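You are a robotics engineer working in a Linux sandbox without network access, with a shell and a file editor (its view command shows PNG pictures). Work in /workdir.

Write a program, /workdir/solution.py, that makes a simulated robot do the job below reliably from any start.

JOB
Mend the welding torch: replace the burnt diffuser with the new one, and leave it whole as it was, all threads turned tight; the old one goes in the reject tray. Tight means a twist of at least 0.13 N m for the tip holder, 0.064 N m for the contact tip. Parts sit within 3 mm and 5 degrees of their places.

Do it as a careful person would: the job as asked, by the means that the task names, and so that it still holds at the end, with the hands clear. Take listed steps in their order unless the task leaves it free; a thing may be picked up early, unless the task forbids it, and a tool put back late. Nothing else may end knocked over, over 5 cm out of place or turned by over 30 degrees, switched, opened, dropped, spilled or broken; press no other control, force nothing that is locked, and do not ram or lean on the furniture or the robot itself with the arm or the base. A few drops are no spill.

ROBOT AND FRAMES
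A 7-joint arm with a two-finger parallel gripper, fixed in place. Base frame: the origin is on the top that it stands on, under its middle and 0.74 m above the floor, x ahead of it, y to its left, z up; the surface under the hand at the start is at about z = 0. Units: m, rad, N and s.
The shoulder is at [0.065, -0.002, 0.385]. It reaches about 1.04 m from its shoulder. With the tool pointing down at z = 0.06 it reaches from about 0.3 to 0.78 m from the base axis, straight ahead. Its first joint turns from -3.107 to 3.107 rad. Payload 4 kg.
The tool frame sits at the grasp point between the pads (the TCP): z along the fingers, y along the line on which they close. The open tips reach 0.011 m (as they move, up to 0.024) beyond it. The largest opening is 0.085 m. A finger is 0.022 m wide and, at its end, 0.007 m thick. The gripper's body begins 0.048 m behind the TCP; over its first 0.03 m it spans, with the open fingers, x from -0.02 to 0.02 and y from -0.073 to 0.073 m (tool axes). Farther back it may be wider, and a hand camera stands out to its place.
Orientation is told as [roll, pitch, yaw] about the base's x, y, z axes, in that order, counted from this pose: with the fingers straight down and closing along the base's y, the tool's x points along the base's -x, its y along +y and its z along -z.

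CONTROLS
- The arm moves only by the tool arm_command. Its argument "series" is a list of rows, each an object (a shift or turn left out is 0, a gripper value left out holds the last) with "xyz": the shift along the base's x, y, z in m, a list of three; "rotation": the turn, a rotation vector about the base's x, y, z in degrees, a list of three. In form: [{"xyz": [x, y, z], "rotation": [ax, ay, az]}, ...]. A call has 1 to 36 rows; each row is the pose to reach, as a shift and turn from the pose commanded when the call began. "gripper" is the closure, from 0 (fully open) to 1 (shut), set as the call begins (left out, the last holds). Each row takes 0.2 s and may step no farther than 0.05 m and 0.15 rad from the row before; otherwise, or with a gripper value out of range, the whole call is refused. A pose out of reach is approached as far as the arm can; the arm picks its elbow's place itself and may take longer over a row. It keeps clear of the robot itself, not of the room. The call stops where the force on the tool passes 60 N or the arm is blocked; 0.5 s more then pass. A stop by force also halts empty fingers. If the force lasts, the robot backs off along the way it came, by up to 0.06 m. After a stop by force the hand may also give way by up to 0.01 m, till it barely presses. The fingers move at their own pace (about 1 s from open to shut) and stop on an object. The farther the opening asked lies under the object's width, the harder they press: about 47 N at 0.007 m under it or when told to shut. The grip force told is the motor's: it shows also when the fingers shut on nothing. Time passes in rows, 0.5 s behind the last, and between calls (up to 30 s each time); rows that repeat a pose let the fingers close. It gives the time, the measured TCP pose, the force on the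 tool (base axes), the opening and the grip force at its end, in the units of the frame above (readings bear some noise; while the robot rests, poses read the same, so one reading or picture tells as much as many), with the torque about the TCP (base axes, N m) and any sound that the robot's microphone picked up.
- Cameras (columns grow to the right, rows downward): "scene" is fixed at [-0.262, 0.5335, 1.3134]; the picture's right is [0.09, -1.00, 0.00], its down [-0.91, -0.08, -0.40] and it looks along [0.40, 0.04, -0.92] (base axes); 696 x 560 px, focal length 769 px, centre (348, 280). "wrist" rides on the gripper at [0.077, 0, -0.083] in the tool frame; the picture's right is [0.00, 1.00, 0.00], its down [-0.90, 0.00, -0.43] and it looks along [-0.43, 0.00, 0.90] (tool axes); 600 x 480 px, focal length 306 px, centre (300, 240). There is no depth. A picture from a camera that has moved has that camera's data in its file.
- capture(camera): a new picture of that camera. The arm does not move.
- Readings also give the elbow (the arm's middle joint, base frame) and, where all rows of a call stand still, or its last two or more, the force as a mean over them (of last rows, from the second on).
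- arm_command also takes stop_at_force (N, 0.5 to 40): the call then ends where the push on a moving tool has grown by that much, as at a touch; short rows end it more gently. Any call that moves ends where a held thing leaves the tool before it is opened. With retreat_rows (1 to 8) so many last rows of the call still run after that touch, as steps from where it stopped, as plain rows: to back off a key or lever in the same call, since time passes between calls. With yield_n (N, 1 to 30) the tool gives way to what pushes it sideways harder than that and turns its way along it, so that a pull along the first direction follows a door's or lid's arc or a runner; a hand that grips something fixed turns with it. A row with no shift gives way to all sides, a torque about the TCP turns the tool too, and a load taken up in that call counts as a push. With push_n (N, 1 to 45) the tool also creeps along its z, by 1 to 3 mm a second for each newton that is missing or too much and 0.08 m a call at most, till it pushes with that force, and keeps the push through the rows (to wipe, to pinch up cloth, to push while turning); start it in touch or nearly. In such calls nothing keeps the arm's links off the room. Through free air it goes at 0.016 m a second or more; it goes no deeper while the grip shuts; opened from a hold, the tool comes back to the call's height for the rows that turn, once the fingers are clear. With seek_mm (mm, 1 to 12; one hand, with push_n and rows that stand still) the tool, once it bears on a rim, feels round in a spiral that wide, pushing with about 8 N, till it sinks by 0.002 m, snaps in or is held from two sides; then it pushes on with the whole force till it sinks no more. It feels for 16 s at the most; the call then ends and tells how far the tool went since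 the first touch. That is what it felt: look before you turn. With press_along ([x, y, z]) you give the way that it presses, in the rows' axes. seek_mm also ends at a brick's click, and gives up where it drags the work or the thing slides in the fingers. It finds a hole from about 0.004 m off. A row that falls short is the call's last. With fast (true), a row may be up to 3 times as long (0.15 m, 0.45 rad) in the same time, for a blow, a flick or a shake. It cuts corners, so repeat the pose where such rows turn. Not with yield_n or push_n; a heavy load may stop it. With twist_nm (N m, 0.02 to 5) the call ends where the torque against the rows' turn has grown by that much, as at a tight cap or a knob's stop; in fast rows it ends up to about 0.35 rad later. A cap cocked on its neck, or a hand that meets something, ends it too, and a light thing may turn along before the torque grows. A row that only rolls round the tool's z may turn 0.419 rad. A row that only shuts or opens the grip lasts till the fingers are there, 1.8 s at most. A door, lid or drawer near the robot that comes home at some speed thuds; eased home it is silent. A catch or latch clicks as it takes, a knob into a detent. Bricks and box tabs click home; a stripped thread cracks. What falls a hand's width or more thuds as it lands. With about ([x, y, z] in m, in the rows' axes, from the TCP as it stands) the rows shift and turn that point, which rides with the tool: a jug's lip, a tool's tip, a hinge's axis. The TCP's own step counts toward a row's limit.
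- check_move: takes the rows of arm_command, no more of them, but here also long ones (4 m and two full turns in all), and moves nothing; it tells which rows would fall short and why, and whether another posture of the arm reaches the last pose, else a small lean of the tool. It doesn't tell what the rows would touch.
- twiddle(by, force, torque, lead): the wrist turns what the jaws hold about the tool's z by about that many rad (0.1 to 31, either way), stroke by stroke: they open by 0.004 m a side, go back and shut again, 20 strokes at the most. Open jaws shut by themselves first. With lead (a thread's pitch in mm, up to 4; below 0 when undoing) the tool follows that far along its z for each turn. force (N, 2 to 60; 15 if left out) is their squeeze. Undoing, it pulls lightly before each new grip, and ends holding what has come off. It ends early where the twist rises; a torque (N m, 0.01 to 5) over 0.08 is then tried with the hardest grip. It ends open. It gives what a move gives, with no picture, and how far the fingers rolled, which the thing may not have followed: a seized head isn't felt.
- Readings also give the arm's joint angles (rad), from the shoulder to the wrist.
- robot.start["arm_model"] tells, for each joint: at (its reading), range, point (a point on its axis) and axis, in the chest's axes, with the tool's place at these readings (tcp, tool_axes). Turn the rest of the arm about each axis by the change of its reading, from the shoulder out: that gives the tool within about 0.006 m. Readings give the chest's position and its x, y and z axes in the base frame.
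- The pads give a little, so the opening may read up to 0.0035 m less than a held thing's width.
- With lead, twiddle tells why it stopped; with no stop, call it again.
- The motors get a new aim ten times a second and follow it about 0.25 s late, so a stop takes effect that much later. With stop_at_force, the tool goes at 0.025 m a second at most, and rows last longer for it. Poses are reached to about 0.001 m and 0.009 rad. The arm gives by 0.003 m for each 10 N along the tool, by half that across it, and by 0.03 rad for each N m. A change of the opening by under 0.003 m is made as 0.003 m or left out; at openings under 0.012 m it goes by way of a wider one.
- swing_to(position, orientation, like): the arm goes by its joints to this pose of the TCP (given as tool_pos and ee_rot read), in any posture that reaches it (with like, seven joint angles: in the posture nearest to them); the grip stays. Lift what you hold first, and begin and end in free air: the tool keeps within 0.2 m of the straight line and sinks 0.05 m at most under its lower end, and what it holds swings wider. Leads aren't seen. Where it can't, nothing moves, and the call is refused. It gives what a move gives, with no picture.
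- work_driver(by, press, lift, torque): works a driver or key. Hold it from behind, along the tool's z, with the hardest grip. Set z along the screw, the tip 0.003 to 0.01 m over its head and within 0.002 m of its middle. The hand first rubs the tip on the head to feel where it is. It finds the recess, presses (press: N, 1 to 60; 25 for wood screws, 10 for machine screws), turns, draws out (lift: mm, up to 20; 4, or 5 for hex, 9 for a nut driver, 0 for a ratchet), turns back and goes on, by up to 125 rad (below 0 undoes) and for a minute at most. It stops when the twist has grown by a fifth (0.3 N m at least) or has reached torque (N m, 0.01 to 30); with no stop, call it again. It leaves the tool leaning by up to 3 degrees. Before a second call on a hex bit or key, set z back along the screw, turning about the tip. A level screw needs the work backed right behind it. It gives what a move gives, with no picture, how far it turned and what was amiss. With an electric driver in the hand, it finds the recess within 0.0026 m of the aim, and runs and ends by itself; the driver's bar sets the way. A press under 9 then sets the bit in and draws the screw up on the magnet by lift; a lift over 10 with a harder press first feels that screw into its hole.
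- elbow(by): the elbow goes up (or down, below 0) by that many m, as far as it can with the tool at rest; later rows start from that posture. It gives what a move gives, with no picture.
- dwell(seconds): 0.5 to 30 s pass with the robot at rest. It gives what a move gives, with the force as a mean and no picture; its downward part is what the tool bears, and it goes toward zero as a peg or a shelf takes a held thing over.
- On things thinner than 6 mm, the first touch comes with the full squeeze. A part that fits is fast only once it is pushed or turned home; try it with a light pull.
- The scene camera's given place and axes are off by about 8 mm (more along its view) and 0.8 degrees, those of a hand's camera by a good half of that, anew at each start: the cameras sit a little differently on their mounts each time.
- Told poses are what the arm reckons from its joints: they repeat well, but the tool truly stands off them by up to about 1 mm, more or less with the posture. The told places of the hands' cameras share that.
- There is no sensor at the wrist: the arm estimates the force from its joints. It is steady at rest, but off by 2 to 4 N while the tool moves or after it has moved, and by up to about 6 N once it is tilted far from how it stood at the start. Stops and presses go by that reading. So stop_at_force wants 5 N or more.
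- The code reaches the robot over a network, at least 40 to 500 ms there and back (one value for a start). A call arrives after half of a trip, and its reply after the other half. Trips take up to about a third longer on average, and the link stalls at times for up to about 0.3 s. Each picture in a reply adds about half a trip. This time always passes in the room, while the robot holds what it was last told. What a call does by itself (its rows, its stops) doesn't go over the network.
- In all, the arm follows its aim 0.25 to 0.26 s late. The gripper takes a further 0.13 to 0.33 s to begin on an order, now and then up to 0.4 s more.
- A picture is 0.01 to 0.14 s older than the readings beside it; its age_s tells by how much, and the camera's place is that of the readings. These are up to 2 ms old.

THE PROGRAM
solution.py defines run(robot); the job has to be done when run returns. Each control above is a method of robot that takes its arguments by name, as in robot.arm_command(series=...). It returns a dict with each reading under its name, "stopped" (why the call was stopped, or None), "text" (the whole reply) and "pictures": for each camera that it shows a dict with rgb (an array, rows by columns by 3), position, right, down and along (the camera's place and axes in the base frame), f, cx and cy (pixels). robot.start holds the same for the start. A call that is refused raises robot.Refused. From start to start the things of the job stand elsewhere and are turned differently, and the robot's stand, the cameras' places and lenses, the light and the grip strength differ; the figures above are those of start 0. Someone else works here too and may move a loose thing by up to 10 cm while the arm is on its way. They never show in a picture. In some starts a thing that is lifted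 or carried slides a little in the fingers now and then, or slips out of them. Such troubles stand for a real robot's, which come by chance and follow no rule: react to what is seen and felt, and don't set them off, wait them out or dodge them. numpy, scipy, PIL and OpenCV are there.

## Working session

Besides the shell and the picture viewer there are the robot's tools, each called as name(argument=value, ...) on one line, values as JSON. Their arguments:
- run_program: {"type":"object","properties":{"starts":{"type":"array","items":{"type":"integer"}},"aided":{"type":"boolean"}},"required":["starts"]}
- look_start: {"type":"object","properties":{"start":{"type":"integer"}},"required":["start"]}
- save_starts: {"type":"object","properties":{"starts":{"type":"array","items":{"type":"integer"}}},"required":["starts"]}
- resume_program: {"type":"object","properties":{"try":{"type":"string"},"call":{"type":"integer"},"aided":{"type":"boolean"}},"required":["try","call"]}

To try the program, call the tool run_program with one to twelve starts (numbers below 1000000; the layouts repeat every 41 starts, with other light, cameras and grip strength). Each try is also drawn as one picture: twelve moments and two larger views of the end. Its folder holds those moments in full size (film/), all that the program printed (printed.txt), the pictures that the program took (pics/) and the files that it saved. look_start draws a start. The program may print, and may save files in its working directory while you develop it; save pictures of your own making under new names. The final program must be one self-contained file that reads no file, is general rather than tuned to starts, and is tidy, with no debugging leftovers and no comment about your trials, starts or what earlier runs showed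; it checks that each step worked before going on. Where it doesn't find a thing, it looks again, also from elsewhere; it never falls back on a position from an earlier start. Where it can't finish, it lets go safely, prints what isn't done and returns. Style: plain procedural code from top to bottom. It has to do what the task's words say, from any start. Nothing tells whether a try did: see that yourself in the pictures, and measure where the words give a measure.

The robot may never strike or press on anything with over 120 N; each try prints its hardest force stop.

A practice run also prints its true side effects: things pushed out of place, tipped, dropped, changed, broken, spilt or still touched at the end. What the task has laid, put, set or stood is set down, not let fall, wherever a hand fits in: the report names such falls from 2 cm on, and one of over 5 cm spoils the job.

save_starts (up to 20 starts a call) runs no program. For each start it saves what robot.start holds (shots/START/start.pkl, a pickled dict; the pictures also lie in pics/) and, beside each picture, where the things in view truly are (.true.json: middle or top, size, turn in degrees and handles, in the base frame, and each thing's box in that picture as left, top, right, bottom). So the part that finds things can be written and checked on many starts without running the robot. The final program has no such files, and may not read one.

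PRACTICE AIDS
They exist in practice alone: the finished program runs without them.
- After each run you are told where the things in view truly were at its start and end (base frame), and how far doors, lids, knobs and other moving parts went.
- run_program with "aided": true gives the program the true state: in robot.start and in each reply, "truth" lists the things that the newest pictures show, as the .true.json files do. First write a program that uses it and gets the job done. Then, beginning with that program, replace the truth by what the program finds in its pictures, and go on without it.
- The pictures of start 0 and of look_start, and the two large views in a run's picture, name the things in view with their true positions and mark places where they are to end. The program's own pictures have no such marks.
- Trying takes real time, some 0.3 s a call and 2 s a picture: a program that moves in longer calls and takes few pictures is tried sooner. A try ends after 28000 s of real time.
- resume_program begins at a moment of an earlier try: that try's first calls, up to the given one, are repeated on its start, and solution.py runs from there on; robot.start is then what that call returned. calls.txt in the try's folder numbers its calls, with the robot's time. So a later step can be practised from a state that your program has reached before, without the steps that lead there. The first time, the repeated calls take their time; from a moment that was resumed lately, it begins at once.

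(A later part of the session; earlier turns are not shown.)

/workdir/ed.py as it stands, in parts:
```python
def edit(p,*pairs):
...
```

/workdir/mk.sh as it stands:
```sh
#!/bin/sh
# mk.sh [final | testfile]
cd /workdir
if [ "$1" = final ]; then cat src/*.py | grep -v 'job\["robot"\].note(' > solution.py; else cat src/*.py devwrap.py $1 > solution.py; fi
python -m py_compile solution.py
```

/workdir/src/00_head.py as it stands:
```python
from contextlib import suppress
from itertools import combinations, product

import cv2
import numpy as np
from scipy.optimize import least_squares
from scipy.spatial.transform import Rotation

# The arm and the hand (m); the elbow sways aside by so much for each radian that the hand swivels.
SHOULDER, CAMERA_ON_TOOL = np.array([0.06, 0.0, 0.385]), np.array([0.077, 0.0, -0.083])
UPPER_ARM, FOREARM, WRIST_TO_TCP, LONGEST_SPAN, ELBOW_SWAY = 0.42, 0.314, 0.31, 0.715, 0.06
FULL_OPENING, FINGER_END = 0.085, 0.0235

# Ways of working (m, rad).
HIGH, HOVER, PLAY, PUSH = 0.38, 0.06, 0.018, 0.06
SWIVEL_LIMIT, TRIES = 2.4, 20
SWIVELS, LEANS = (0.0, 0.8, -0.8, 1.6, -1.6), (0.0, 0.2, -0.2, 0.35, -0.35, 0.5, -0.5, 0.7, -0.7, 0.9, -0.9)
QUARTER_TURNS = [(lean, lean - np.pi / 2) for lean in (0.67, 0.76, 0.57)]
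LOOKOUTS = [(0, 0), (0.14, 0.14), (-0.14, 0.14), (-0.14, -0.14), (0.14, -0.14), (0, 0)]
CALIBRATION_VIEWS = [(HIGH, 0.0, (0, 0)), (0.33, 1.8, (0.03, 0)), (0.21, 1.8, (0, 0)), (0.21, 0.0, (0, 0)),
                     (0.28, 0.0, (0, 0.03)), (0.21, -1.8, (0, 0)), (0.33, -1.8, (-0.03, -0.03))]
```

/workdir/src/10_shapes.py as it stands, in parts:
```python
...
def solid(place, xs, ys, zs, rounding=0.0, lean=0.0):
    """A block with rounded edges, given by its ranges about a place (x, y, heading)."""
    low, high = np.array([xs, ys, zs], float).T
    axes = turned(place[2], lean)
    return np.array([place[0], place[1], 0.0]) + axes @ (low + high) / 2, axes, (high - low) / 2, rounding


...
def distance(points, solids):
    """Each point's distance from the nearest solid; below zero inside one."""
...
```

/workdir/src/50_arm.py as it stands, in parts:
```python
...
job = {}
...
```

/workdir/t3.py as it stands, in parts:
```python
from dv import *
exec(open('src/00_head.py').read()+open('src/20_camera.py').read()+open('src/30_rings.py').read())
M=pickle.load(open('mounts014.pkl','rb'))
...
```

```bash
cd /workdir && cat src/50_arm.py src/60_find.py
```

```text
# ---------------------------------------------------------------- moving and looking

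class Setback(Exception):
    """A step went wrong, and may be tried again."""


class Unfinished(Exception):
    """The job can't be carried on."""


job = {}


def upright(point, z, swivel=0.0):
    """The pose that points down over this point, with the camera turned by swivel from the outward side."""
    return np.array([point[0], point[1], z, azimuth(point) + swivel, 0.0])


def raised(pose, by):
    return pose + [0, 0, by, 0, 0]


def backed(pose, by):
    """The pose drawn back along the fingers."""
    return pose - [*(by * tool_axes(pose)[:, 2]), 0, 0]


def note(reply, aim=None):
    """Takes in a reply's readings and where the tool was sent; gives why the call was stopped, or ''."""
    tcp, axes = np.array(reply["tool_pos"]), Rotation.from_euler("xyz", reply["ee_rot"]).as_matrix() * [-1, 1, -1]
    rough = azimuth(tcp) + reply["joint angles"][6]
    heading = rough + wrap(np.arctan2(-axes[0, 1], axes[1, 1]) + np.pi - rough)
    arrived = aim is not None and not reply["stopped"] and np.linalg.norm(aim - tcp) < 0.002
    job.update(reply=reply, axes=axes, width=reply["grip_width"], aim=0.75 * aim + 0.25 * tcp if arrived else tcp,
               pose=np.array([*tcp, heading, np.arctan2(-axes[2, 0], -axes[2, 2])]))
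    return reply["stopped"] or ""


def command(rows, **options):
    """Runs arm rows; a part that has left the fingers is a setback."""
    stopped = note(job["robot"].arm_command(series=rows, **options), job["aim"] + rows[-1].get("xyz", 0.0))
    held = job["held"]
    if held and (job["width"] < held["width"] - 0.004 or "left the tool" in stopped):
        job["held"], job["parts"][held["name"]] = None, None
        job["last seen"][held["name"]] = job["pose"][:3]
        job["fallen"].add(held["name"])
        raise Setback(f"the {held['name']} slipped out of the fingers")
    return stopped


def rows_to(poses):
    """Arm rows to these poses; a turn of over half a round is told in full."""
    rows = []
    for pose in poses:
        turn = Rotation.from_matrix(tool_axes(pose) @ job["axes"].T).as_rotvec()
        if abs(pose[3] - job["pose"][3] - turn[2]) > np.pi:
            turn *= 1 - 2 * np.pi / max(np.linalg.norm(turn), 1e-9)
        rows.append({"xyz": (pose[:3] - job["aim"]).tolist(), "rotation": np.degrees(turn).tolist()})
    return rows


def glide(poses, pace=0.04, **options):
    """Moves straight from pose to pose, pace metres a row at most, and gives why it was stopped."""
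    path = []
    for start, end in zip([job["pose"]] + poses, poses):
        change = end - start
        count = int(np.ceil(max(np.linalg.norm(change[:3]) / pace, np.linalg.norm(change[3:]) / 0.12, 1)))
        path += [start + change * (i + 1) / count for i in range(count)]
    rows = rows_to(path[:24])
    stopped = command(rows + rows[-1:], **options)
    return stopped if stopped or len(path) <= 24 else glide(path[24:], 1.1 * pace, **options)


def move(poses, pace=0.035):
    """Moves through free air; being stopped or falling short is a setback."""
    stopped = glide(poses, pace)
    short = job["pose"] - poses[-1]
    job["knocks"] += bool(stopped)
    if stopped and job["knocks"] > 3:
        raise Unfinished("the arm keeps running into something")
    if stopped or np.linalg.norm(short[:3]) > 0.01 or abs(short[4]) > 0.06:
        raise Setback(f"the arm did not get through ({stopped or 'it fell short'})")


def lower(goal, pace=0.002):
    """Goes gently down to the goal or to a touch, and tells whether it touched."""
    last = 1.0
    while glide([goal], pace, stop_at_force=6):
        if job["pose"][2] > last - 0.0007:
            return True
        last, pace = job["pose"][2], 0.0015
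    return job["pose"][2] > goal[2] + 0.0015


def set_fingers(opening):
    closure = float(np.clip(1 - opening / FULL_OPENING, 0, 1))
    note(job["robot"].arm_command(series=[{"xyz": [0, 0, 0]}], gripper=closure), job["aim"])


def raise_elbow():
    """Brings the elbow back up where it has swung out to one side."""
    left = turned(azimuth(SHOULDER + wrist_from_shoulder(job["pose"])))[:, 1]
    if abs((job["reply"]["elbow"] - SHOULDER) @ left) > 0.13:
        note(job["robot"].elbow(by=0.3), job["aim"])


def unwind_arm():
    """Where the shoulder faces away or the wrist has turned over, which hampers the arm, swings it round in free air."""
    joints = job["reply"]["joint angles"]
    if np.cos(joints[0] - azimuth(job["pose"])) < 0 or (joints[5] < 0 and abs(joints[4]) > np.pi / 2):
        out = 0.38 * turned(azimuth(job["things"].get("torch", job["pose"])))[:, 0]
        free, swivel = upright(SHOULDER + out, max(job["pose"][2], 0.34)), job["pose"][3] - azimuth(job["pose"])
        glide([drawn_in(raised(job["pose"], max(0.3 - job["pose"][2], 0))), upright(free, free[2], swivel)])
        orientation = Rotation.from_matrix(tool_axes(free) * [-1, 1, -1]).as_euler("xyz")
        note(job["robot"].swing_to(position=free[:3].tolist(), orientation=orientation.tolist(),
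                                   like=[float(free[3]), 0.2, 0.0, 1.85, 0.0, 1.1, 0.0]))


def back_off():
    """Draws the hand out along its fingers, far enough to clear the torch; empty fingers loosen first."""
    if not job["held"]:
        set_fingers(job["width"] + 0.008)
    raise_elbow()
    if job["pose"][2] < 0.26:
        way = 0.015 + PARTS[job["held"]["name"]]["clear"] if job["held"] else 0.07
        glide([drawn_in(backed(job["pose"], way))], 0.012)


def obstacles(without=None):
    """The solids of everything that is known to stand about, but for one part."""
    solids = [STAND] + job["walls"]
    solids += [solid(place, *shape) for name, place in job["things"].items() for shape in THINGS[name]["solids"]]
    for name, lie in job["parts"].items():
        if lie is not None and name != without:
            for low, high, radius in PARTS[name]["profile"]:
                half = np.array([0.7 * radius, 0.7 * radius, (high - low) / 2 - 0.3 * radius])
                solids.append((lie["foot"] + lie["axes"][:, 2] * (low + high) / 2, lie["axes"], half, 0.3 * radius))
    return solids


def held_points():
    """Points on the held part, in the tool's axes."""
    held = job["held"]
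    return held["foot"] + part_points(held["name"]) @ held["axes"].T if held else np.zeros((0, 3))


def moving_points():
    return np.vstack([hand_points(job["width"]), held_points()])


def travel(goal, floor=0.0):
    """Goes to the goal round the base, above the floor level and any loose part, and upright while it turns."""
    unwind_arm()
    raise_elbow()
    start, points, solids = job["pose"], moving_points(), obstacles()
    if np.linalg.norm(goal[:2] - start[:2]) > 0.04:
        floor = max(floor, PARTS["nozzle"]["height"] + 0.012 + points[:, 2].max())
    turn, leans = abs(goal[3] - start[3]), np.abs([start[4], goal[4]])
    count = int(max(np.linalg.norm(goal[:3] - start[:3]) / 0.025, (turn + leans.sum()) / 0.115)) + 2
    path = np.linspace(start, goal, count)
    if turn > 0.3:
        swept, stages = np.linspace(0, turn + leans.sum(), count), np.cumsum([0, leans[0], turn, leans[1]])
        path[:, 3] = np.interp(swept, stages[1:3], [start[3], goal[3]])
        path[:, 4] = np.interp(swept, stages, [start[4], 0, 0, goal[4]])
    out = path[1:-1, :2] - SHOULDER[:2]
    path[1:-1, :2] += out * np.maximum(0.28 / np.linalg.norm(out, axis=1, keepdims=True) - 1, 0)
    margin = min(0.02, 0.7 * clearance([start, goal], points, solids))
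    for level in np.arange(max(floor, min(start[2], goal[2])), 0.6, 0.02):
        path[:, 2] = np.linspace(max(start[2], level), max(goal[2], level), count)
        poses = [drawn_in(pose) for pose in path]
        if level > 0.34 or clearance(poses, points, solids) >= margin:
            break
    move(poses + [goal])


def arm_takes(poses):
    """Whether the robot says that it reaches these poses, coming from above the first."""
    unwind_arm()
    out = min(np.linalg.norm(poses[0][:2] - SHOULDER[:2]), 0.62) * turned(azimuth(poses[0]))[:, 0]
    above = upright(SHOULDER + out, max(poses[0][2], 0.2))
    return "would fall short" not in job["robot"].check_move(series=rows_to([above] + poses))


def torch_blockers():
    """The torch's tall pieces, which hide what is behind them."""
    shapes = THINGS["torch"]["solids"][1:3] + [((-0.013, 0.013), (-0.013, 0.013), (0.075, 0.177))]
    return [corners(*solid(job["things"]["torch"], *shape)) for shape in shapes]


def look(blockers=()):
    """A picture from the wrist camera."""
    picture = job["robot"].capture(camera="wrist")["pictures"]["wrist"]
    links = [job["pose"][:3] + link * [1, side, 1] @ job["axes"].T for link in finger_points(job["width"]) for side in (1, -1)]
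    return make_shot(picture, job["mount"], links + list(blockers))


def hidden(point, pose, solids):
    """Whether something tall stands between the camera at this pose and a small part at this point."""
    sight = np.linspace([point[0], point[1], 0.025], pose[:3] + tool_axes(pose) @ CAMERA_ON_TOOL, 24)
    return distance(sight[sight[:, 2] > 0.045], solids).min() < 0.011


def look_round(point, z):
    """Pictures of a point from three sides, taken from the level z over it or as near as room and sight allow."""
    shots, points, solids = [], moving_points(), obstacles()
    home = job["things"]["torch"][:2]
    side = np.sign(job["pose"][3] - azimuth(job["pose"])) or 1.0
    for swivel in (1.4 * side, 0.0, -1.4 * side):
        spots = [point[:2] + aside * turned(azimuth(point) + swivel)[:2, 0] for aside in (0.025, 0.05, 0.075)]
        spots += list(np.linspace(point[:2], home, 11))
        poses = [upright(spot, z + rise, swivel) for spot in spots for rise in np.arange(0, 0.13, 0.02)]
        poses.sort(key=lambda pose: pose[2] + 1.5 * np.linalg.norm(pose[:2] - point[:2]) + 0.2 * hidden(point, pose, solids))
        roomy = (pose for pose in poses if in_reach(pose, job["walls"]) and clearance([pose], points, solids) > 0.025)
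        travel(next((pose for pose in roomy if arm_takes([pose])), upright(home, 0.3, swivel)))
        shots.append(look(torch_blockers()))
    return shots


# ---------------------------------------------------------------- finding things and parts

def find_torch():
    """Finds the torch roughly: in the scene picture, or else with the hand drawn in and turned about."""
    shots = [make_shot(job["robot"].capture(camera="scene")["pictures"]["scene"])]
    for swivel in (1.5, 0.0, -1.5, None):
        place, score = max((fit_clues([shot], THINGS["torch"]["clues"], (0, 0), 0.9) for shot in shots), key=lambda fit: fit[1])
        if score > (0.78 if swivel is not None else 0.6):
            job["things"]["torch"] = place
            return
        if swivel is not None:
            travel(upright(SHOULDER + 0.33 * turned(azimuth(job["pose"]))[:, 0], HIGH + 0.05, swivel), HIGH)
            shots = [make_shot(job["robot"].capture(camera="scene")["pictures"]["scene"]), look()]
    raise Unfinished("the torch was not found")


def calibrate():
    """Sights the nozzle's mouth from many sides, which gives the camera's true mount and the torch's axis."""
    nozzle = PARTS["nozzle"]
    mouth = np.array([*job["things"]["torch"][:2], nozzle["seat"] + nozzle["height"]])
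    shots, sightings = [], []
    for z, swivel, shift in CALIBRATION_VIEWS:
        travel(upright(mouth[:2] + shift, z, swivel), min(z, job["pose"][2]))
        shots.append(look())
        centre = measure(shots[-1], mouth, "nozzle", 0.025 if sightings else 0.06)
        if centre is not None:
            mouth = mouth if sightings else centre
            sightings.append((shots[-1], project(shots[-1], centre)))
        elif not sightings:
            raise Setback("the nozzle was not seen on the torch")

    def misses(guess):
        pixels = [project(remounted(shot, guess[:6]), [*guess[6:], mouth[2]]) - seen for shot, seen in sightings]
        return np.concatenate(pixels + [60 * guess[:3], 40 * guess[3:6]])

    fit = least_squares(misses, np.r_[np.zeros(6), mouth[:2]], x_scale=0.001, loss="soft_l1")
    if len(sightings) < 6 or np.abs(fit.fun[:-6]).max() > 1.5:
        raise Setback("the sightings of the nozzle don't agree")
    job["mount"] = fit.x[:6]
    shots = [remounted(shot, job["mount"]) for shot in shots if shot["origin"][2] > 0.33]
    heading = fit_clues([dict(shot) for shot in shots], THINGS["torch"]["clues"], fit.x[6:], 0.01)[0][2]
    job["things"]["torch"] = np.array([*fit.x[6:], heading])
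    job["survey"] = [{**shot, "blockers": shot["blockers"] + torch_blockers()} for shot in shots]


def find_walls():
    """Takes the bench's edges behind the leaflet for walls."""
    torch = job["things"]["torch"]
    grid = level_grid([torch[0], torch[1], 0], 0.7, 0.01)
    bench = agreement(job["survey"], [("bench", 1.0, circle(0.01, 0, 4))], grid.reshape(-1, 3)).reshape(grid.shape[:2])
    bench = cv2.morphologyEx(np.uint8(bench > 0.6), cv2.MORPH_OPEN, np.ones((3, 3), np.uint8))
    hull = cv2.approxPolyDP(cv2.convexHull(np.float32(grid[bench > 0][:, :2])), 0.01, True)[:, 0]
    back = job["things"]["leaflet"][2] if "leaflet" in job["things"] else torch[2] - np.pi / 2
    edges = [(*end, np.arctan2(start[0] - end[0], end[1] - start[1])) for start, end in zip(hull, np.roll(hull, -1, 0))]
    job["walls"] = [solid(edge, (0, 1), (-2, 2), (0, 2)) for edge in edges if abs(wrap(edge[2] - back)) < 0.7]


def update_things(shots):
    """Looks for the loose things whose places are in view or unknown, and gives the names of those seen."""
    found = []
    for name in ("tray", "peg block", "tip block", "leaflet"):
        clues, place = THINGS[name]["clues"], job["things"].get(name)
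        if place is None or agreement(shots, [("seen", 1.0, clues[1][2])], place[None])[0] > 0.85:
            place, score = fit_clues(shots, clues, *((job["things"]["torch"], 0.45) if place is None else (place, 0.13)))
            if score > 0.62:
                job["things"][name] = place
                found.append(name)
    return found


def standing(foot, heading=0.0):
    """How a part lies: the middle of its foot, and axes whose z runs from there to its top."""
    return {"foot": np.array(foot, float), "axes": turned(heading)}


def end_for_end(name, lie):
    return {"foot": lie["foot"] + PARTS[name]["height"] * lie["axes"][:, 2], "axes": lie["axes"] * [1, -1, -1]}


def measure(shot, guess, name, reach, end="face"):
    """The centre of the part's upper end on the guess's level, or None where it isn't seen."""
    face = PARTS[name][end]
    centre, score = spot_face(shot, np.array(guess, float), face, reach)
    centre, radii, share = fit_face(shot, centre, face)
    sized = all(abs(radius - edge[0]) < 0.0011 for radius, edge in zip(radii, face))
    job["robot"].note("measure", name, round(score + share, 2), radii)
    return centre if sized and score + share > PARTS[name]["sure"] else None


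def likely_spots(shots, name, centre):
    """Spots about the centre, on the torch's side of the robot, that show a lone patch of the part's colour."""
    part, torch = PARTS[name], job["things"]["torch"]
    clues = [(part["colour"], 1.0, circle(0.35 * part["width"], 0.014, 8)),
             (part["colour"], -1.5, circle(0.6 * part["height"] + 0.014, 0.01)), ("bench", 0.3, circle(0.07, 0))]
    spots = level_grid([centre[0], centre[1], 0], 0.4, 0.004).reshape(-1, 3)
    spots = spots[(spots @ turned(azimuth(torch))[:, 0] > 0.1) & (np.linalg.norm(spots, axis=1) < 0.9)]
    spots = spots[agreement(shots, clues[:1], spots) > 0.3]
    taken = [shape for shape in obstacles(name) if shape[0][2] > 0.012]
    if part["colour"] == "metal" and "tray" in job["things"]:
        taken.append(solid(job["things"]["tray"], (-0.075, 0.075), (-0.06, 0.06), (0, 0.03)))
    spots = spots[distance(spots + [0, 0, 0.015], taken) > 0.002]
    scores, found = agreement(shots, clues, spots) if len(spots) else [], []
    for index in np.argsort(scores)[::-1]:
        if scores[index] > 0.3 and all(np.linalg.norm(spots[index] - spot) > 0.03 for spot in found):
            found.append(spots[index])
    return found[:4]


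def right_way_round(shots, lie, doubt):
    """The diffuser's lie, end for end where its gas holes show nearer the other end beyond this doubt (0 to 1)."""
    axis, ring = lie["axes"][:, 2], circle(1.0, 0.0, 120) @ lie["axes"].T
    other = end_for_end("new diffuser", lie)
    bands = np.array([lie["foot"] + GAS_HOLES * axis, other["foot"] - GAS_HOLES * axis])[:, None] + ring * DIFFUSER["width"] / 2
    darker = []
    for shot in shots:
        sight, pixels = np.cross(axis, np.cross(shot["origin"] - lie["foot"], axis)), project(shot, bands)
        visible = (ring @ sight > 0.55 * np.linalg.norm(sight)) & (sample(colours(shot)["seen"], pixels).min(0) == 1)
        here, there = np.log(10 + sample(shot["rgb"][..., 1], pixels))[:, visible]
        darker += list(here - there - np.median(here - there)) if visible.any() else []
    job["robot"].note("holes", np.sum(np.power(darker, 3)) / np.sum(np.abs(darker) ** 3))
    return other if np.sum(np.power(darker, 3)) > doubt * np.sum(np.abs(darker) ** 3) else lie


def seen_standing(shots, name, spot):
    """How the part stands near the spot, by its upper end in two pictures or more, or None."""
    height = PARTS[name]["height"]
    for end in (end for end in ("face", "heel") if end in PARTS[name]):
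        sightings = [(shot, measure(shot, [spot[0], spot[1], height + 0.004], name, 0.03, end)) for shot in shots]
        sightings = [(shot, centre) for shot, centre in sightings if centre is not None]
        for some in [*combinations(sightings, 3), *combinations(sightings, 2)]:
            top, miss = crossing(some)
            job["robot"].note("standing?", name, end, top, miss, len(some))
            if miss < 0.0006 * len(some) and -0.003 < top[2] - height < 0.018:
                lie = standing([top[0], top[1], max(top[2] - height, 0)])
                return lie if end == "face" else end_for_end(name, lie)
    return None


def seen_lying(shots, name, spot, bar):
    """How the part lies on its side near the spot, or None where its clues agree by less than the bar."""
    part, fits = PARTS[name], []
    for level in (0.0, 0.005, 0.01):
        clues = lying_clues(name, level)
        place, score = fit_clues(shots, clues, spot, 0.04, 0.004)
        reversed_place = place + (part["height"] - 2 * part["waist"]) * turned(place[2])[:, 0] + [0, 0, np.pi]
        fits += [(place, score, level), (*refine(shots, clues, reversed_place, 0.004), level)]
    place, score, level = max(fits, key=lambda fit: fit[1])
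    job["robot"].note("lying?", name, place, score, level, [round(fit[1], 2) for fit in fits])
    if score < bar:
        return None
    axes = turned(place[2], np.pi / 2)
    return {"foot": [place[0], place[1], level + part["width"] / 2] - part["waist"] * axes[:, 2], "axes": axes}


def examine(name, spot, again):
    """Looks closely at a spot, and gives how the part stands or lies there, or None; a second look asks for less."""
    shots = look_round(spot, 0.125)
    update_things(shots)
    stands = seen_standing(shots, name, spot)
    lie = stands or seen_lying(shots, name, spot, (0.68 if "face" in PARTS[name] else 0.55) - 0.07 * again)
    if lie and name == "new diffuser" and (name in job["fallen"] or not stands):
        return right_way_round(shots, lie, 0.4 if stands else 0.0)
    return lie


def remember(name, lie):
    job["parts"][name] = lie
    job["last seen"][name] = lie["foot"] + lie["axes"][:, 2] * PARTS[name]["waist"]


def find(name):
    """Finds a loose part: where it was last seen, else near there, else from lookouts all round."""
    last, lie = job["last seen"].get(name), job["parts"].get(name)
    centre = job["things"]["torch"] if last is None else last
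    spots = likely_spots(job["survey"], name, centre) if last is None else [last] if lie else []
    job["parts"][name], empty = None, []
    for shift in LOOKOUTS + [None]:
        for spot in spots:
            looks = sum(np.linalg.norm(spot[:2] - other[:2]) < 0.02 for other in empty)
            if looks < 2:
                lie = examine(name, spot, looks > 0)
                if lie:
                    remember(name, lie)
                    return lie
                empty.append(spot)
        if shift is not None:
            shots = look_round(centre[:2] + shift, 0.3)
            update_things(shots)
            spots = likely_spots(shots, name, centre[:2] + shift)
            job["robot"].note("spots", np.round(spots, 3).tolist())
    raise Unfinished(f"the {name} was not found")
```

```bash
cd /workdir && cat src/70_handle.py src/80_torch.py
```

```text
# ---------------------------------------------------------------- picking up and setting down

def pose_at(tips, level, heading, lean):
    """The pose whose fingertips end at this point, or as much higher as keeps them off the level."""
    pose = np.array([tips[0], tips[1], max(tips[2], level + 0.0028 + 0.011 * abs(np.sin(lean))), heading, lean])
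    pose[:3] -= FINGER_END * tool_axes(pose)[:, 2]
    return pose


def headings(point, base, count):
    """So many headings evenly round from the base, those that turn the camera outward at this point first."""
    swivels = wrap(base - azimuth(point) + 2 * np.pi * np.arange(count) / count)
    return [azimuth(point) + swivel for swivel in sorted(swivels, key=abs)]


def plain_grips(tips, level, ways, width):
    """Grips at a point, upright before leaning and centred before set aside, that leave a part lying as it did."""
    return [(pose_at(tips + aside * np.cos(lean) * turned(way)[:, 0], level, way, lean), width, lean)
            for lean in LEANS for aside in (0.0, 0.006, -0.006) for way in ways]


def standing_grips(name, lie):
    """Ways to grip a part that is on end; one that is upside down is to be laid on its side."""
    part, inverted = PARTS[name], lie["axes"][2, 2] < 0
    base = lie["foot"] - [0, 0, part["height"] * inverted]
    tips = base + [0, 0, part["grip"]]
    ways = headings(base, job["flats"], 6) if name == "tip holder" else headings(base, azimuth(base), 24)
    turns = [QUARTER_TURNS[0], QUARTER_TURNS[0][::-1]] if inverted else []
    laying = [(pose_at(tips, base[2], way, first), part["width"], then) for first, then in turns for way in ways]
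    return laying + plain_grips(tips, base[2], ways, part["width"])


def raising_grips(name, lie):
    """Ways to grip a lying part aslant, so that a quarter turn of the hand stands it up."""
    part, foot, axis = PARTS[name], lie["foot"], lie["axes"][:, 2]
    level, ahead = foot[2] - part["width"] / 2, np.arctan2(axis[1], axis[0])
    tips, found = foot + axis * part["waist"] - [0, 0, 0.006], []
    for leans in QUARTER_TURNS:
        for way in headings(foot, ahead, 2):
            first, then = leans if np.cos(way - ahead) > 0 else leans[::-1]
            found.append((pose_at(tips, level, way, first), part["width"], then))
    return found


def shifting_grips(name, lie):
    """Ways to grip a lying part so as to lay it down elsewhere: across it, by its ends, or anyhow if it is scrap."""
    part, foot, axis = PARTS[name], lie["foot"], lie["axes"][:, 2]
    level, ahead = foot[2] - part["width"] / 2, np.arctan2(axis[1], axis[0])
    stations = [part["waist"], 0.012, 0.058] if name == "nozzle" else [part["waist"]]
    found = [grip for floor in (level, foot[2] - 0.004) for station in stations
             for grip in plain_grips(foot + axis * station - [0, 0, 0.006], floor, headings(foot, ahead, 2), part["width"])]
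    middle = foot + axis * part["height"] / 2 - [0, 0, 0.006]
    if part["height"] + PLAY < FULL_OPENING:
        found += plain_grips(middle, level, headings(foot, ahead + np.pi / 2, 2), part["height"])
    if "face" not in part:
        found += plain_grips(middle, level, headings(foot, ahead, 24), part["width"])
    return sorted(found, key=lambda grip: abs(grip[2]) > 0.55)


def on_end(lie):
    return abs(lie["axes"][2, 2]) > 0.7


def has_room(pose, points, solids, room):
    """Whether the hand gets to a pose, down and then along the fingers, with this much room; not where it has failed."""
    hover = backed(pose, HOVER)
    way = [backed(pose, by) for by in (0.008, 0.018, 0.03, 0.045)] + [raised(hover, by) for by in (0, 0.02, 0.04, 0.08, 0.13)]
    return (abs(pose[3] - azimuth(pose)) < SWIVEL_LIMIT and in_reach(pose, job["walls"]) and in_reach(hover, job["walls"])
            and not any(np.all(np.abs(pose - other) < [0.01, 0.01, 0.01, 0.2, 0.05]) for other in job["failed"])
            and clearance([pose], points, solids) >= room and clearance(way, points, solids) >= room
            and arm_takes([hover, pose]))


def plan_grip(name, lie):
    """The best grip with room for the fingers (pose, width gripped, lean to set down in, opening), or None."""
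    solids = obstacles(name)
    if on_end(lie):
        grips = standing_grips(name, lie)
    else:
        grips = (raising_grips(name, lie) if "face" in PARTS[name] else []) + shifting_grips(name, lie)
    for play, room in ((PLAY, 0.0035), (0.012, 0.0025), (0.008, 0.0015)):
        points = {width: hand_points(width + play) for width in {grip[1] for grip in grips}}
        for pose, width, lean in grips:
            if has_room(pose, points[width], solids, room):
                return pose, width, lean, width + play
    return None


def plan_push(name, lie):
    """The first and last pose of a push with the shut fingertips that leaves a part more room or nearer, or None."""
    skin, axis = lie["foot"] + part_points(name) @ lie["axes"].T, lie["axes"][:, 2]
    middle, level = skin.mean(0), skin[:, 2].min()
    points, others, solids = hand_points(0.0), obstacles(name), obstacles()

    def room(shift):
        return distance(skin + shift + [0, 0, 0.002], others).min()

    def ease(way):
        return min(room(PUSH * way), 0.04) - max(np.linalg.norm((middle + PUSH * way - SHOULDER)[:2]) - 0.7, 0)

    ways = [turned(heading)[:, 0] for heading in headings(middle, np.arctan2(axis[1], axis[0]), 8)]
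    ways = [way for way in ways if min(room(by * way) for by in np.linspace(0, PUSH, 7)) > min(room(0.0), 0) - 0.002]
    for way in sorted(ways, key=ease, reverse=True):
        behind = middle - way * ((middle - skin) @ way).max()
        sides = headings(middle, np.arctan2(way[1], way[0]), 4)
        for lean, heading, floor, gap in product(LEANS, sides, (level, level + 0.01), (0.016, 0.025, 0.035)):
            first = pose_at((behind - gap * way) * [1, 1, 0], floor, heading, lean)
            last = first + [*(way * (PUSH + gap - 0.01)), 0, 0]
            if (in_reach(last, job["walls"]) and clearance(np.linspace(first, last, 7), points, others) > 0.002
                    and has_room(first, points, solids, 0.002)):
                return first, last
    return None


def push_clear(name, lie):
    """Pushes a part that the fingers can't get round a little way along the bench, where that can be done."""
    push = plan_push(name, lie)
    job["robot"].note("push", push)
    job["failed"].clear()
    if push:
        set_fingers(0.0)
        travel(backed(push[0], HOVER))
        if not lower(push[0], 0.003):
            glide([push[1]], 0.003, stop_at_force=8)
            job["last seen"][name] = job["last seen"][name] + (job["pose"] - push[0])[:3] * 0.8
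        move([backed(job["pose"], HOVER)], 0.012)


def take_over(name, lie):
    """Notes that the part, lying so, now rides with the fingers."""
    job["parts"][name] = None
    job["held"] = {"name": name, "width": job["width"], "foot": job["axes"].T @ (lie["foot"] - job["pose"][:3]),
                   "axes": job["axes"].T @ lie["axes"], "lean": 0.0}


def close_on(name, lie, width):
    """Shuts the fingers on a part, and tells whether it is between them."""
    set_fingers(width - 0.007)
    if abs(job["width"] - width) < 0.0035:
        take_over(name, lie)
    return job["held"] is not None


def held_at(pose):
    """How the held part lies when the tool is at this pose."""
    return {"foot": pose[:3] + tool_axes(pose) @ job["held"]["foot"], "axes": tool_axes(pose) @ job["held"]["axes"]}


def let_go():
    """Opens the fingers round the held part, and notes where it is left."""
    name = job["held"]["name"]
    remember(name, held_at(job["pose"]))
    job["held"] = None
    if name == "tip holder":
        job["flats"] = job["pose"][3] + (np.pi / 6 if job["width"] > ACROSS_CORNERS else 0)
    set_fingers(job["width"] + PLAY)


def lift(name, lie):
    """Lifts a loose part, and tells whether it is held upright and in line with the fingers."""
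    grip = plan_grip(name, lie) if len(job["failed"]) < 3 else None
    if grip is None:
        push_clear(name, lie)
        raise Setback(f"the fingers could not get round the {name}")
    pose, width, lean, opening = grip
    job["robot"].note("grip", pose, width, lean, opening)
    job["failed"].append(pose)
    set_fingers(opening)
    travel(backed(pose, HOVER))
    if lie["axes"][2, 2] > 0.7:
        top = measure(look(), lie["foot"] + [0, 0, PARTS[name]["height"]], name, 0.006)
        if top is None:
            raise Setback(f"the {name} is no longer where it was")
        pose[:2] += top[:2] - lie["foot"][:2]
        lie["foot"][:2] = top[:2]
    move([backed(pose, 0.04)])
    if lower(pose, 0.003):
        raise Setback(f"the fingers met something beside the {name}")
    if not close_on(name, lie, width):
        raise Setback(f"the fingers missed the {name}")
    job["failed"].clear()
    job["held"]["lean"] = lean
    move([raised(pose, 0.003), raised(backed(pose, HOVER), 0.003)], 0.012)
    return job["held"]["axes"][2, 2] < -0.99 and abs(job["held"]["foot"][0]) < 0.003


def rest_pose(spot, lean, swivel=0.0):
    """The pose in which the held part rests on this spot."""
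    pose = pose_at(spot, -1.0, azimuth(spot) + swivel, lean)
    pose[2] = spot[2] - (held_points() @ tool_axes(pose)[2]).min()
    return pose


def set_down(pose):
    """Lowers the held part at this pose till it rests, lets go and draws back."""
    job["failed"].append(pose)
    travel(raised(pose, HOVER))
    move([raised(pose, 0.02)], 0.01)
    if not lower(raised(pose, -0.016)):
        raise Setback(f"the {job['held']['name']} found nothing to rest on")
    job["failed"].clear()
    let_go()
    move([backed(pose, HOVER)], 0.012)


def set_down_here():
    """Lowers the held part straight down till it rests, and lets go."""
    lower(raised(job["pose"], -job["pose"][2]), 0.004)
    let_go()


def handy(name, lie, points, solids):
    """Whether a part that is left so stands, or can be stood up with one grip."""
    return on_end(lie) or any(has_room(pose, points, solids, 0.01) for pose, _, _ in raising_grips(name, lie)[:2])


def park():
    """Sets the held part down on a bare spot of the bench, near the torch and with room all round."""
    name, lean = job["held"]["name"], job["held"]["lean"]
    torch, points, solids = job["things"]["torch"], hand_points(job["width"] + PLAY), obstacles()
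    spots = level_grid([torch[0], torch[1], 0], 0.3, 0.02).reshape(-1, 3)
    spots = spots[agreement(job["survey"], [("bench", 1.0, np.vstack([circle(0.03, 0), circle(0.08, 0)]))], spots) > 0.7]
    spots = spots[np.abs(np.linalg.norm(spots[:, :2] - SHOULDER[:2], axis=1) - 0.48) < 0.12]
    spots = spots[distance(spots + [0, 0, 0.01], solids) > 0.06]
    others = [lie["foot"][:2] for lie in job["parts"].values() if lie] + [torch[:2]]
    apart = np.min([np.linalg.norm(spots[:, :2] - other, axis=1) for other in others], 0)
    spots = spots[np.argsort(np.linalg.norm(spots[:, :2] - job["pose"][:2], axis=1) + 5 * np.maximum(0.13 - apart, 0))]
    for room in (0.035, 0.015):
        for pose in (rest_pose(spot, lean, swivel) for spot in spots for swivel in SWIVELS):
            if has_room(pose, points, solids, room) and handy(name, held_at(pose), points, solids):
                set_down(pose)
                return
    raise Unfinished(f"there is no free spot for the {name}")


def pick_up(name):
    """Gets a part plumb into the fingers, by way of setting it down better where it lies awkwardly."""
    for _ in range(5):
        if lift(name, find(name)):
            return
        park()
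    raise Setback(f"the {name} would not stand")


def find_tray():
    """Looks for the tray afresh, from over its last place and then from round about."""
    centre = job["things"].pop("tray", job["things"]["torch"])
    for shift in LOOKOUTS:
        if "tray" in update_things(look_round(centre[:2] + shift, 0.24)):
            return
    raise Unfinished("the reject tray was not found")


def check_tray(shot):
    """Makes sure that the tray's rim, as far as it is in view, is where it was found."""
    rim, tray = THINGS["tray"]["clues"][1][2], job["things"]["tray"]
    seen, coloured = (agreement([shot], [(mask, 1.0, rim)], tray[None])[0] for mask in ("seen", "metal"))
    job["robot"].note("tray", seen, coloured)
    if coloured < 0.7 * seen:
        raise Setback("the reject tray is not where it was seen")


def in_tray(point):
    tray = job["things"]["tray"]
    return np.all(np.abs((point - tray) @ turned(tray[2]))[:2] < [0.06, 0.045])


def discard():
    """Sets the held part down in the near half of the tray, and checks that it is seen there."""
    name, tray = job["held"]["name"], job["things"]["tray"]
    points, solids = hand_points(job["width"] + PLAY), obstacles()
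    spot = [tray[0], tray[1], 0.004] - turned(azimuth(tray))[:, 0] * 0.02
    poses = (rest_pose(spot, -lean, swivel) for lean in np.arange(0, 0.8, 0.1) for swivel in SWIVELS)
    pose = next((pose for pose in poses if has_room(pose, points, solids, 0.003)), None)
    if pose is None:
        raise Unfinished("the reject tray is out of reach")
    travel(raised(pose, HOVER))
    check_tray(look())
    set_down(pose)
    shot, middle = look(), job["last seen"][name]
    check_tray(shot)
    dark = agreement([shot], [(PARTS[name]["colour"], 1.0, circle(0.007, middle[2]))], middle[None])[0]
    job["robot"].note("dark", dark)
    if dark < 0.3:
        raise Setback(f"the {name} is not seen in the tray")

# ---------------------------------------------------------------- work on the torch

def seated(name, rise=0.0):
    """How a part stands when it is home on the torch, or so far above that."""
    return standing([*job["things"]["torch"][:2], PARTS[name]["seat"] + rise])


def seat_pose(name, heading=None):
    """The pose in which the fingers close on a part that is home on the torch."""
    foot = seated(name)["foot"]
    return pose_at(foot + [0, 0, PARTS[name]["grip"]], 0.0, azimuth(foot) if heading is None else heading, 0.0)


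def grip_on_torch(name):
    """Shuts the fingers round a part's place on the torch, a hexagon by its flats; tells whether the part is there."""
    part, hexagon = PARTS[name], name == "tip holder"
    width, above = part["width"], part["clear"] + part["height"] - part["grip"]
    pose = seat_pose(name, headings(job["things"]["torch"], job["flats"], 6)[0] if hexagon else None)
    set_fingers(width + PLAY)
    travel(raised(pose, above + 0.01))
    move([raised(pose, above - 0.01)])
    if lower(pose, 0.004):
        raise Setback(f"the fingers met something on the way down to the {name}")
    close_on(name, seated(name), width)
    for turn in (0.35, -0.35):
        if hexagon and job["held"] and job["width"] > ACROSS_CORNERS:
            let_go()
            move([pose + [0, 0, 0, turn, 0]])
            close_on(name, seated(name), width)
    return job["held"] is not None


def twiddle(z, **options):
    """One call of twiddle; unless the part came off, the open hand is then set on the torch's axis at the level z."""
    job["held"] = None
    stopped = note(job["robot"].twiddle(**options))
    if "come off" not in stopped:
        move([np.array([*job["things"]["torch"][:2], z, job["pose"][3], 0.0])])
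    return stopped


def unscrew_holder():
    name, seat = "tip holder", seat_pose("tip holder")[2]
    for turns in range(1, 12):
        if "come off" in twiddle(seat + PITCH * min(turns, 6), by=-2 * np.pi, force=30, lead=-1000 * PITCH):
            take_over(name, seated(name, job["pose"][2] - seat))
            return
    raise Setback("the tip holder did not come off its thread")


def get_off_torch(name):
    """Takes a part off the torch, if it may be there; tells whether it is then in the fingers."""
    lie = job["parts"][name]
    if not job["held"] and (lie is None or lie["foot"][2] > 0.08):
        if grip_on_torch(name):
            if name == "tip holder":
                unscrew_holder()
            move([raised(seat_pose(name, job["pose"][3]), PARTS[name]["clear"])], 0.008)
        else:
            job["parts"][name] = None
            back_off()
    return job["held"] is not None


def put_aside(name):
    """Takes a part off the torch and stands it on the bench, or else finds where it has fallen."""
    if get_off_torch(name):
        park()
    else:
        find(name)


def reject(name):
    """Gets a part into the reject tray, from the torch or from wherever it has fallen."""
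    find_tray()
    if not get_off_torch(name):
        lie = find(name)
        if in_tray(job["last seen"][name]):
            return
        lift(name, lie)
    discard()


def slide_in_hand(name):
    """How far the held part has slid along the fingers toward their tips, by where its top face is seen."""
    part, along = PARTS[name], job["axes"][:, 2]
    top = job["pose"][:3] + along * (FINGER_END + part["grip"] - part["height"])
    shot = look()
    centre = measure(shot, top, name, 0.011)
    if centre is not None:
        point, miss = on_line(shot, centre, top, along)
        job["robot"].note("slide", (point - top) @ along, miss)
        if miss < 0.002 and abs((point - top) @ along) < 0.007:
            return (point - top) @ along
    raise Setback(f"the {name} sat askew in the fingers")


def slip_over(name):
    """Fetches a part and lowers it over the torch, feeling its way where it catches, till it is on."""
    part = PARTS[name]
    if get_off_torch(name):
        park()
    pick_up(name)
    travel(raised(seat_pose(name), part["clear"]))
    pose = raised(seat_pose(name), slide_in_hand(name))
    move([raised(pose, part["clear"] - 0.01)], 0.006)
    if not lower(raised(pose, -0.008), 0.003):
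        raise Setback(f"the {name} found no seat")
    for _ in range(4):
        job["robot"].note("touch", job["pose"][:3] - pose[:3])
        if job["pose"][2] - pose[2] < part["proud"] + 0.005:
            break
        command([{"xyz": [0, 0, 0]}] * 3, push_n=8, seek_mm=4)
    if job["pose"][2] - pose[2] > part["proud"] + 0.005 or np.linalg.norm(job["pose"][:2] - pose[:2]) > 0.0025:
        raise Setback(f"the {name} did not go on")


def rise_on_torch(name):
    """How far above its seat the part's top face is seen on the torch's axis, or None."""
    top = seated(name, PARTS[name]["height"])["foot"]
    for swivel in (0.0, 1.2, -1.2):
        travel(upright(top, top[2] + 0.045, swivel))
        shot = look()
        centre = measure(shot, top + [0, 0, 0.004], name, 0.01)
        if centre is not None:
            point, miss = on_line(shot, centre, top, np.array([0, 0, 1.0]))
            job["robot"].note("rise", point[2] - top[2], miss)
            if miss < 0.002:
                return point[2] - top[2]
    return None


def leave_seated(name, tolerance):
    """Rises from the part and checks that it sits home."""
    remember(name, seated(name))
    move([raised(seat_pose(name, job["pose"][3]), 0.06)], 0.012)
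    rise = rise_on_torch(name)
    if rise is None or not -0.003 < rise < tolerance:
        raise Setback(f"the {name} is not on its seat")


def fit_diffuser(name):
    slip_over(name)
    let_go()
    leave_seated(name, 0.002)


def screw_on(name):
    """Starts the tip holder on its thread and turns it till the twist says that it is tight."""
    seat = seat_pose(name)[2]
    slip_over(name)
    for turns in range(1, 12):
        if "torque" in twiddle(seat + PITCH * max(6 - turns, 0), by=2 * np.pi, force=30, lead=1000 * PITCH, torque=0.3):
            leave_seated(name, 0.0015)
            return
    raise Setback(f"the {name} did not come tight")


def tighten(name):
    """Turns the contact tip till its twist rises, and nips it up with the fingers shut hard."""
    pose = upright(job["things"]["torch"], TIP_GRIP)
    set_fingers(0.03)
    travel(raised(pose, 0.03))
    move([pose], 0.012)
    if not any("torque" in twiddle(TIP_GRIP, by=np.pi, force=30, lead=1.0, torque=0.12) for _ in range(8)):
        raise Setback(f"the {name} did not come tight")
    set_fingers(0.0)
    command([{"rotation": [0, 0, -2.0 * step]} for step in range(1, 16)])
    job["robot"].note("nip", job["reply"]["ft_torque"])
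    set_fingers(0.03)
    move([raised(job["pose"], 0.04)], 0.012)


def push_on(name):
    """Slips the nozzle on, and presses on its rim with the fingertips, little by little, till it snaps home."""
    part = PARTS[name]
    slip_over(name)
    let_go()
    rim = raised(seat_pose(name), part["height"] - part["grip"])
    move([raised(rim, 0.015)], 0.012)
    set_fingers(0.014)
    lower(raised(rim, part["proud"]))
    rest, free, pushed = job["pose"][2], job["reply"]["force"][2], 0.0
    while pushed < 0.02 and job["reply"]["force"][2] - free < 40 and "snap" not in job["reply"]["text"]:
        command([{"xyz": [0, 0, -0.001]}, {"xyz": [0, 0, -0.002]}, {"xyz": [0, 0, -0.002]}])
        pushed += 0.002
    snapped, back = "snap" in job["reply"]["text"], pushed - (rest - job["pose"][2])
    command([{"xyz": [0, 0, back * step / 4]} for step in range(1, 5)])
    move([raised(rim, 0.015)], 0.012)
    set_fingers(part["width"] + PLAY)
    leave_seated(name, 0.002 if snapped else 0.0007)
```

```bash
cd /workdir && cat src/90_run.py; cat x7.py; cat devwrap.py
```

```text
# ---------------------------------------------------------------- the job

def survey(name):
    """Finds the torch and what stands round it, and makes sure that the new part is there."""
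    find_torch()
    calibrate()
    update_things(job["survey"])
    find_walls()
    job["robot"].note("things", job["things"], [(w[0][:2] - 0.5 * w[1][:2, 0], w[1][:2, 0]) for w in job["walls"]])
    job["flats"] = job["things"]["torch"][2] + np.pi / 2
    for part in ("burnt diffuser", "tip holder", "nozzle"):
        remember(part, seated(part))
    find(name)


STEPS = [(survey, "new diffuser", "find the torch and the new diffuser"),
         (put_aside, "nozzle", "pull the nozzle off"),
         (put_aside, "tip holder", "unscrew the tip holder"),
         (reject, "burnt diffuser", "put the burnt diffuser in the reject tray"),
         (fit_diffuser, "new diffuser", "fit the new diffuser"),
         (screw_on, "tip holder", "screw the tip holder on tight"),
         (tighten, "contact tip", "tighten the contact tip"),
         (push_on, "nozzle", "push the nozzle on")]


def persist(step, name):
    """Runs a step, again after each setback."""
    for attempt in range(TRIES):
        try:
            if attempt:
                back_off()
            step(name)
            return
        except (Setback, job["robot"].Refused) as setback:
            print(f"Setback: {setback}.")
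    raise Unfinished("it kept going wrong")


def stand_down():
    """Leaves off safely: what is held is set down, on a free spot or else right below, and the hand draws back."""
    for way_out in (back_off, park, set_down_here, back_off):
        if job["held"] or way_out is back_off:
            with suppress(Setback, Unfinished, job["robot"].Refused):
                way_out()


def run(robot):
    job.clear()
    job.update({"robot": robot, "mount": np.zeros(6), "held": None, "things": {}, "parts": {}, "last seen": {},
                "walls": [], "failed": [], "fallen": set(), "knocks": 0})
    note(robot.start)
    for index, (step, name, _) in enumerate(STEPS):
        try:
            persist(step, name)
        except Unfinished as reason:
            stand_down()
            print(f"Stopped: {reason}. Not done: " + "; ".join(words for _, _, words in STEPS[index:]) + ".")
            return
    stand_down()
    print("The torch is mended, and the burnt diffuser is in the reject tray.")

def TEST(robot):
    for run,n,step,name in (('040_start53',109,fit_diffuser,'new diffuser'),('041_start70',34,put_aside,'nozzle')):
        restore(robot,run,n)
        if np.allclose(job['reply']['tool_pos'],robot.start['tool_pos'],atol=0.003): break
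    note(robot.start); job['held']=None
    if n==34: job['parts'][name]=None; job['last seen'][name]=job['pose'][:3]; job['fallen'].add(name)
    job['things'].pop('leaflet'); update_things(job['survey']); find_walls(); back_off()
    try: persist(step,name); print('OK')
    except Unfinished as e: print('FAIL',e)


# ======== development wrapper
_run = run
class _Spy:
    def __init__(s, robot):
        s.r=robot; s.start=robot.start; s.Refused=robot.Refused; s.f=open('trace.txt','w'); s.n=0; s.pics=[]; s.j=open('jobs.pkl','wb'); s.known={}
    def note(s,*a):
        s.f.write('   # '+' '.join(str(np.round(x,4)) if isinstance(x,(float,np.ndarray)) else str(x) for x in a)+'\n'); s.f.flush()
    def __getattr__(s,k):
        import inspect,pickle
        def call(**kw):
            if 'survey' in job and 'sv' not in s.__dict__:
                s.sv=pickle.dump([{a:(b.astype('uint8') if a=='rgb' else b) for a,b in x.items() if a!='masks'} for x in job['survey']],open('survey.pkl','wb'))
            pickle.dump((s.n,{a:(b if a!='reply' else {c:d for c,d in b.items() if c!='pictures'}) for a,b in job.items() if a not in('robot','survey')}),s.j); s.j.flush()
            r=getattr(s.r,k)(**kw); s.n+=1
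            st=[f.function for f in inspect.stack()[1:] if f.function not in('command','glide','move','run','_run','persist','<module>') and f.filename==inspect.stack()[0].filename]
            o=f"{s.n} {'/'.join(st[::-1])}"
            if 'tool_pos' in r:
                o+=f" t{r['t']:.0f} p{r['tool_pos']} r{np.round(r['ee_rot'],2).tolist()} w{r['grip_width']} g{r['grasp_force']:.0f} F{np.round(r.get('mean force',r.get('force')),0).tolist()}".replace(', ',',')
                if 'elbow' in r:
                    wr=np.array(r['tool_pos'])-0.31*(Rotation.from_euler('xyz',r['ee_rot']).as_matrix()*[-1,1,-1])[:,2]
                    side=(np.array(r['elbow'])-SHOULDER)@turned(azimuth(wr))[:,1]
                    if abs(side)>0.04: o+=f" ELBOW{side:.2f}"
                if 'heard' in r['text']: o+=' '+[l for l in r['text'].split('\n') if 'heard' in l][0]
                if k=='twiddle': o+=f" rolled {r.get('fingers rolled')}"
            if r['stopped']: o+=' STOP '+r['stopped'][:110]
            for t in r.get('truth') or []:
                if t['name']=='scrap' or 'centre' not in t: continue
                key=np.r_[t['centre'],t.get('tilt',0)/2000]
                if t['name'] not in s.known or np.abs(key-s.known[t['name']]).max()>0.0006 or k=='twiddle' and 'tip' in t['name'] and 'block' not in t['name']:
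                    s.known[t['name']]=key
                    o+=f" | {t['name']} {t['centre']} y{t['yaw']:.0f} t{t.get('tilt')}".replace(', ',',') if not (job.get('held') and job['held']['name'] in t['name'].replace('contact tip','tip holder')) else ''
                if job.get('held') and t['name']==job['held']['name'].replace('nozzle','torch nozzle') and 'tool_pos' in r:
                    R=Rotation.from_euler('xyz',r['ee_rot']).as_matrix()*[-1,1,-1]
                    o+=f" HAND{np.round(R.T@(np.array(t['centre'])-r['tool_pos'])*1e3).astype(int).tolist()}t{t.get('tilt')}".replace(' ','').replace('HAND',' HAND')
            s.f.write(o+'\n'); s.f.flush()
            if k=='capture':
                p=dict(r['pictures'][kw['camera']]); p.pop('rgb')
                s.pics.append(dict(n=s.n,where=st[::-1],pic=p,cam=kw['camera'],truth=r.get('truth'),mount=job['mount'],pose=job['pose'],axes=job['axes'],width=job['width'],things=dict(job['things']),held=job['held']))
                pickle.dump(s.pics,open('pics.pkl','wb'))
            return r
        return call
def run(robot):
    import builtins,traceback
    spy=_Spy(robot)
    globals()['print']=lambda *a: (spy.note('PRINT',*a),str(a[0]).startswith('Setback') or builtins.print(f'[{spy.n}]',*a))
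    try: (TEST if 'TEST' in globals() else _run)(spy)
    except Exception as e:
        spy.note(traceback.format_exc()); builtins.print(f'[{spy.n}] CRASH',repr(e)[:200])

def restore(robot,run,n):
    import pickle
    f=open(f'/workdir/runs/{run}/jobs.pkl','rb')
    while True:
        k,d=pickle.load(f)
        if k==n: break
    job.clear(); job.update({'fallen':set(PARTS),'knocks':0}); job.update(d); job['robot']=robot
    if __import__('os').path.exists(f'/workdir/runs/{run}/survey.pkl'): job['survey']=[{**x,'rgb':np.float32(x['rgb'])} for x in pickle.load(open(f'/workdir/runs/{run}/survey.pkl','rb'))]
```

```bash
cd /workdir && cat ed.py && cp -r src src_bak_0620 && python - <<'E'
from ed import edit
edit('src/50_arm.py',
 ('''def look_round(point, z):
    """Pictures of a point from three sides, taken from the level z over it or as near as room and sight allow."""''',
  '''def look_round(point, z, swivels=FEW_SIDES):
    """Pictures of a point from several sides, taken from the level z over it or as near as room and sight allow."""'''),
 ('''    for swivel in (1.4 * side, 0.0, -1.4 * side):''','''    for swivel in side * np.array(swivels):'''))
edit('src/00_head.py',
 ('''LOOKOUTS =''','''FEW_SIDES, MANY_SIDES = (1.4, 0.0, -1.4), (2.1, 1.4, 0.7, -0.7, -1.4, -2.1)
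LOOKOUTS ='''))
edit('src/60_find.py',
 ('''    """Looks closely at a spot, and gives how the part stands or lies there, or None; a second look asks for less."""
    shots = look_round(spot, 0.125)''','''    """Looks closely at a spot, and gives how the part stands or lies there, or None; a second look tries harder."""
    shots = look_round(spot, 0.125, MANY_SIDES if again else FEW_SIDES)'''),
 ('''    spots = spots[distance(spots + [0, 0, 0.015], taken) > 0.002]''',
  '''    if "leaflet" in job["things"]:
        taken.append(solid(job["things"]["leaflet"], (-0.02, 0.5), (-0.23, 0.23), (0, 0.03)))
    spots = spots[distance(spots + [0, 0, 0.015], taken) > 0.002]'''))
E
./mk.sh x7.py
```

```text
def edit(p,*pairs):
    s=open(p).read()
    for a,b in pairs:
        if isinstance(a,tuple):
            i=s.index(a[0]); j=s.index(a[1],i) if a[1] else len(s); s=s[:i]+b+s[j:]
        else:
            assert a in s,(p,a); s=s.replace(a,b)
    open(p,'w').write(s)
```

resume_program(try="040_start53", call=109, aided=true)

```text
start 53: the program ran to its end; ended at 779 s after 200 calls; force stops 0; side effects: none; picture: runs/044_start53/film.png
truly, at the start (base frame, m): new diffuser middle [0.531, 0.094, 0.019], turned 111.0 degrees; contact tip middle [0.52, 0.12, 0.161], turned -180.0 degrees; torch nozzle middle [0.52, 0.12, 0.133], turned 180.0 degrees; scrap top [0.77, 0.13, 0.004], turned 180.0 degrees; torch leaflet middle [0.469, -0.082, 0.133], turned 175.0 degrees
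truly, at the end (base frame, m): insulating ring middle [0.52, 0.12, 0.109], turned -180.0 degrees; new diffuser middle [0.52, 0.12, 0.12], turned 90.0 degrees; tip holder middle [0.44, 0.26, 0.011], turned -176.0 degrees; contact tip middle [0.44, 0.26, 0.032], turned -176.0 degrees; torch nozzle middle [0.58, 0.24, 0.043], turned -170.0 degrees; burnt diffuser middle [0.751, 0.126, 0.013], turned 175.0 degrees; scrap top [0.771, 0.13, 0.004], turned -180.0 degrees; torch leaflet middle [0.468, -0.097, 0.133], turned 175.0 degrees; peg block middle [0.35, 0.18, 0.01], turned 180.0 degrees; tip block middle [0.31, 0.08, 0.007], turned 180.0 degrees; reject tray middle [0.771, 0.13, 0.015], turned -180.0 degrees
[200] OK
```

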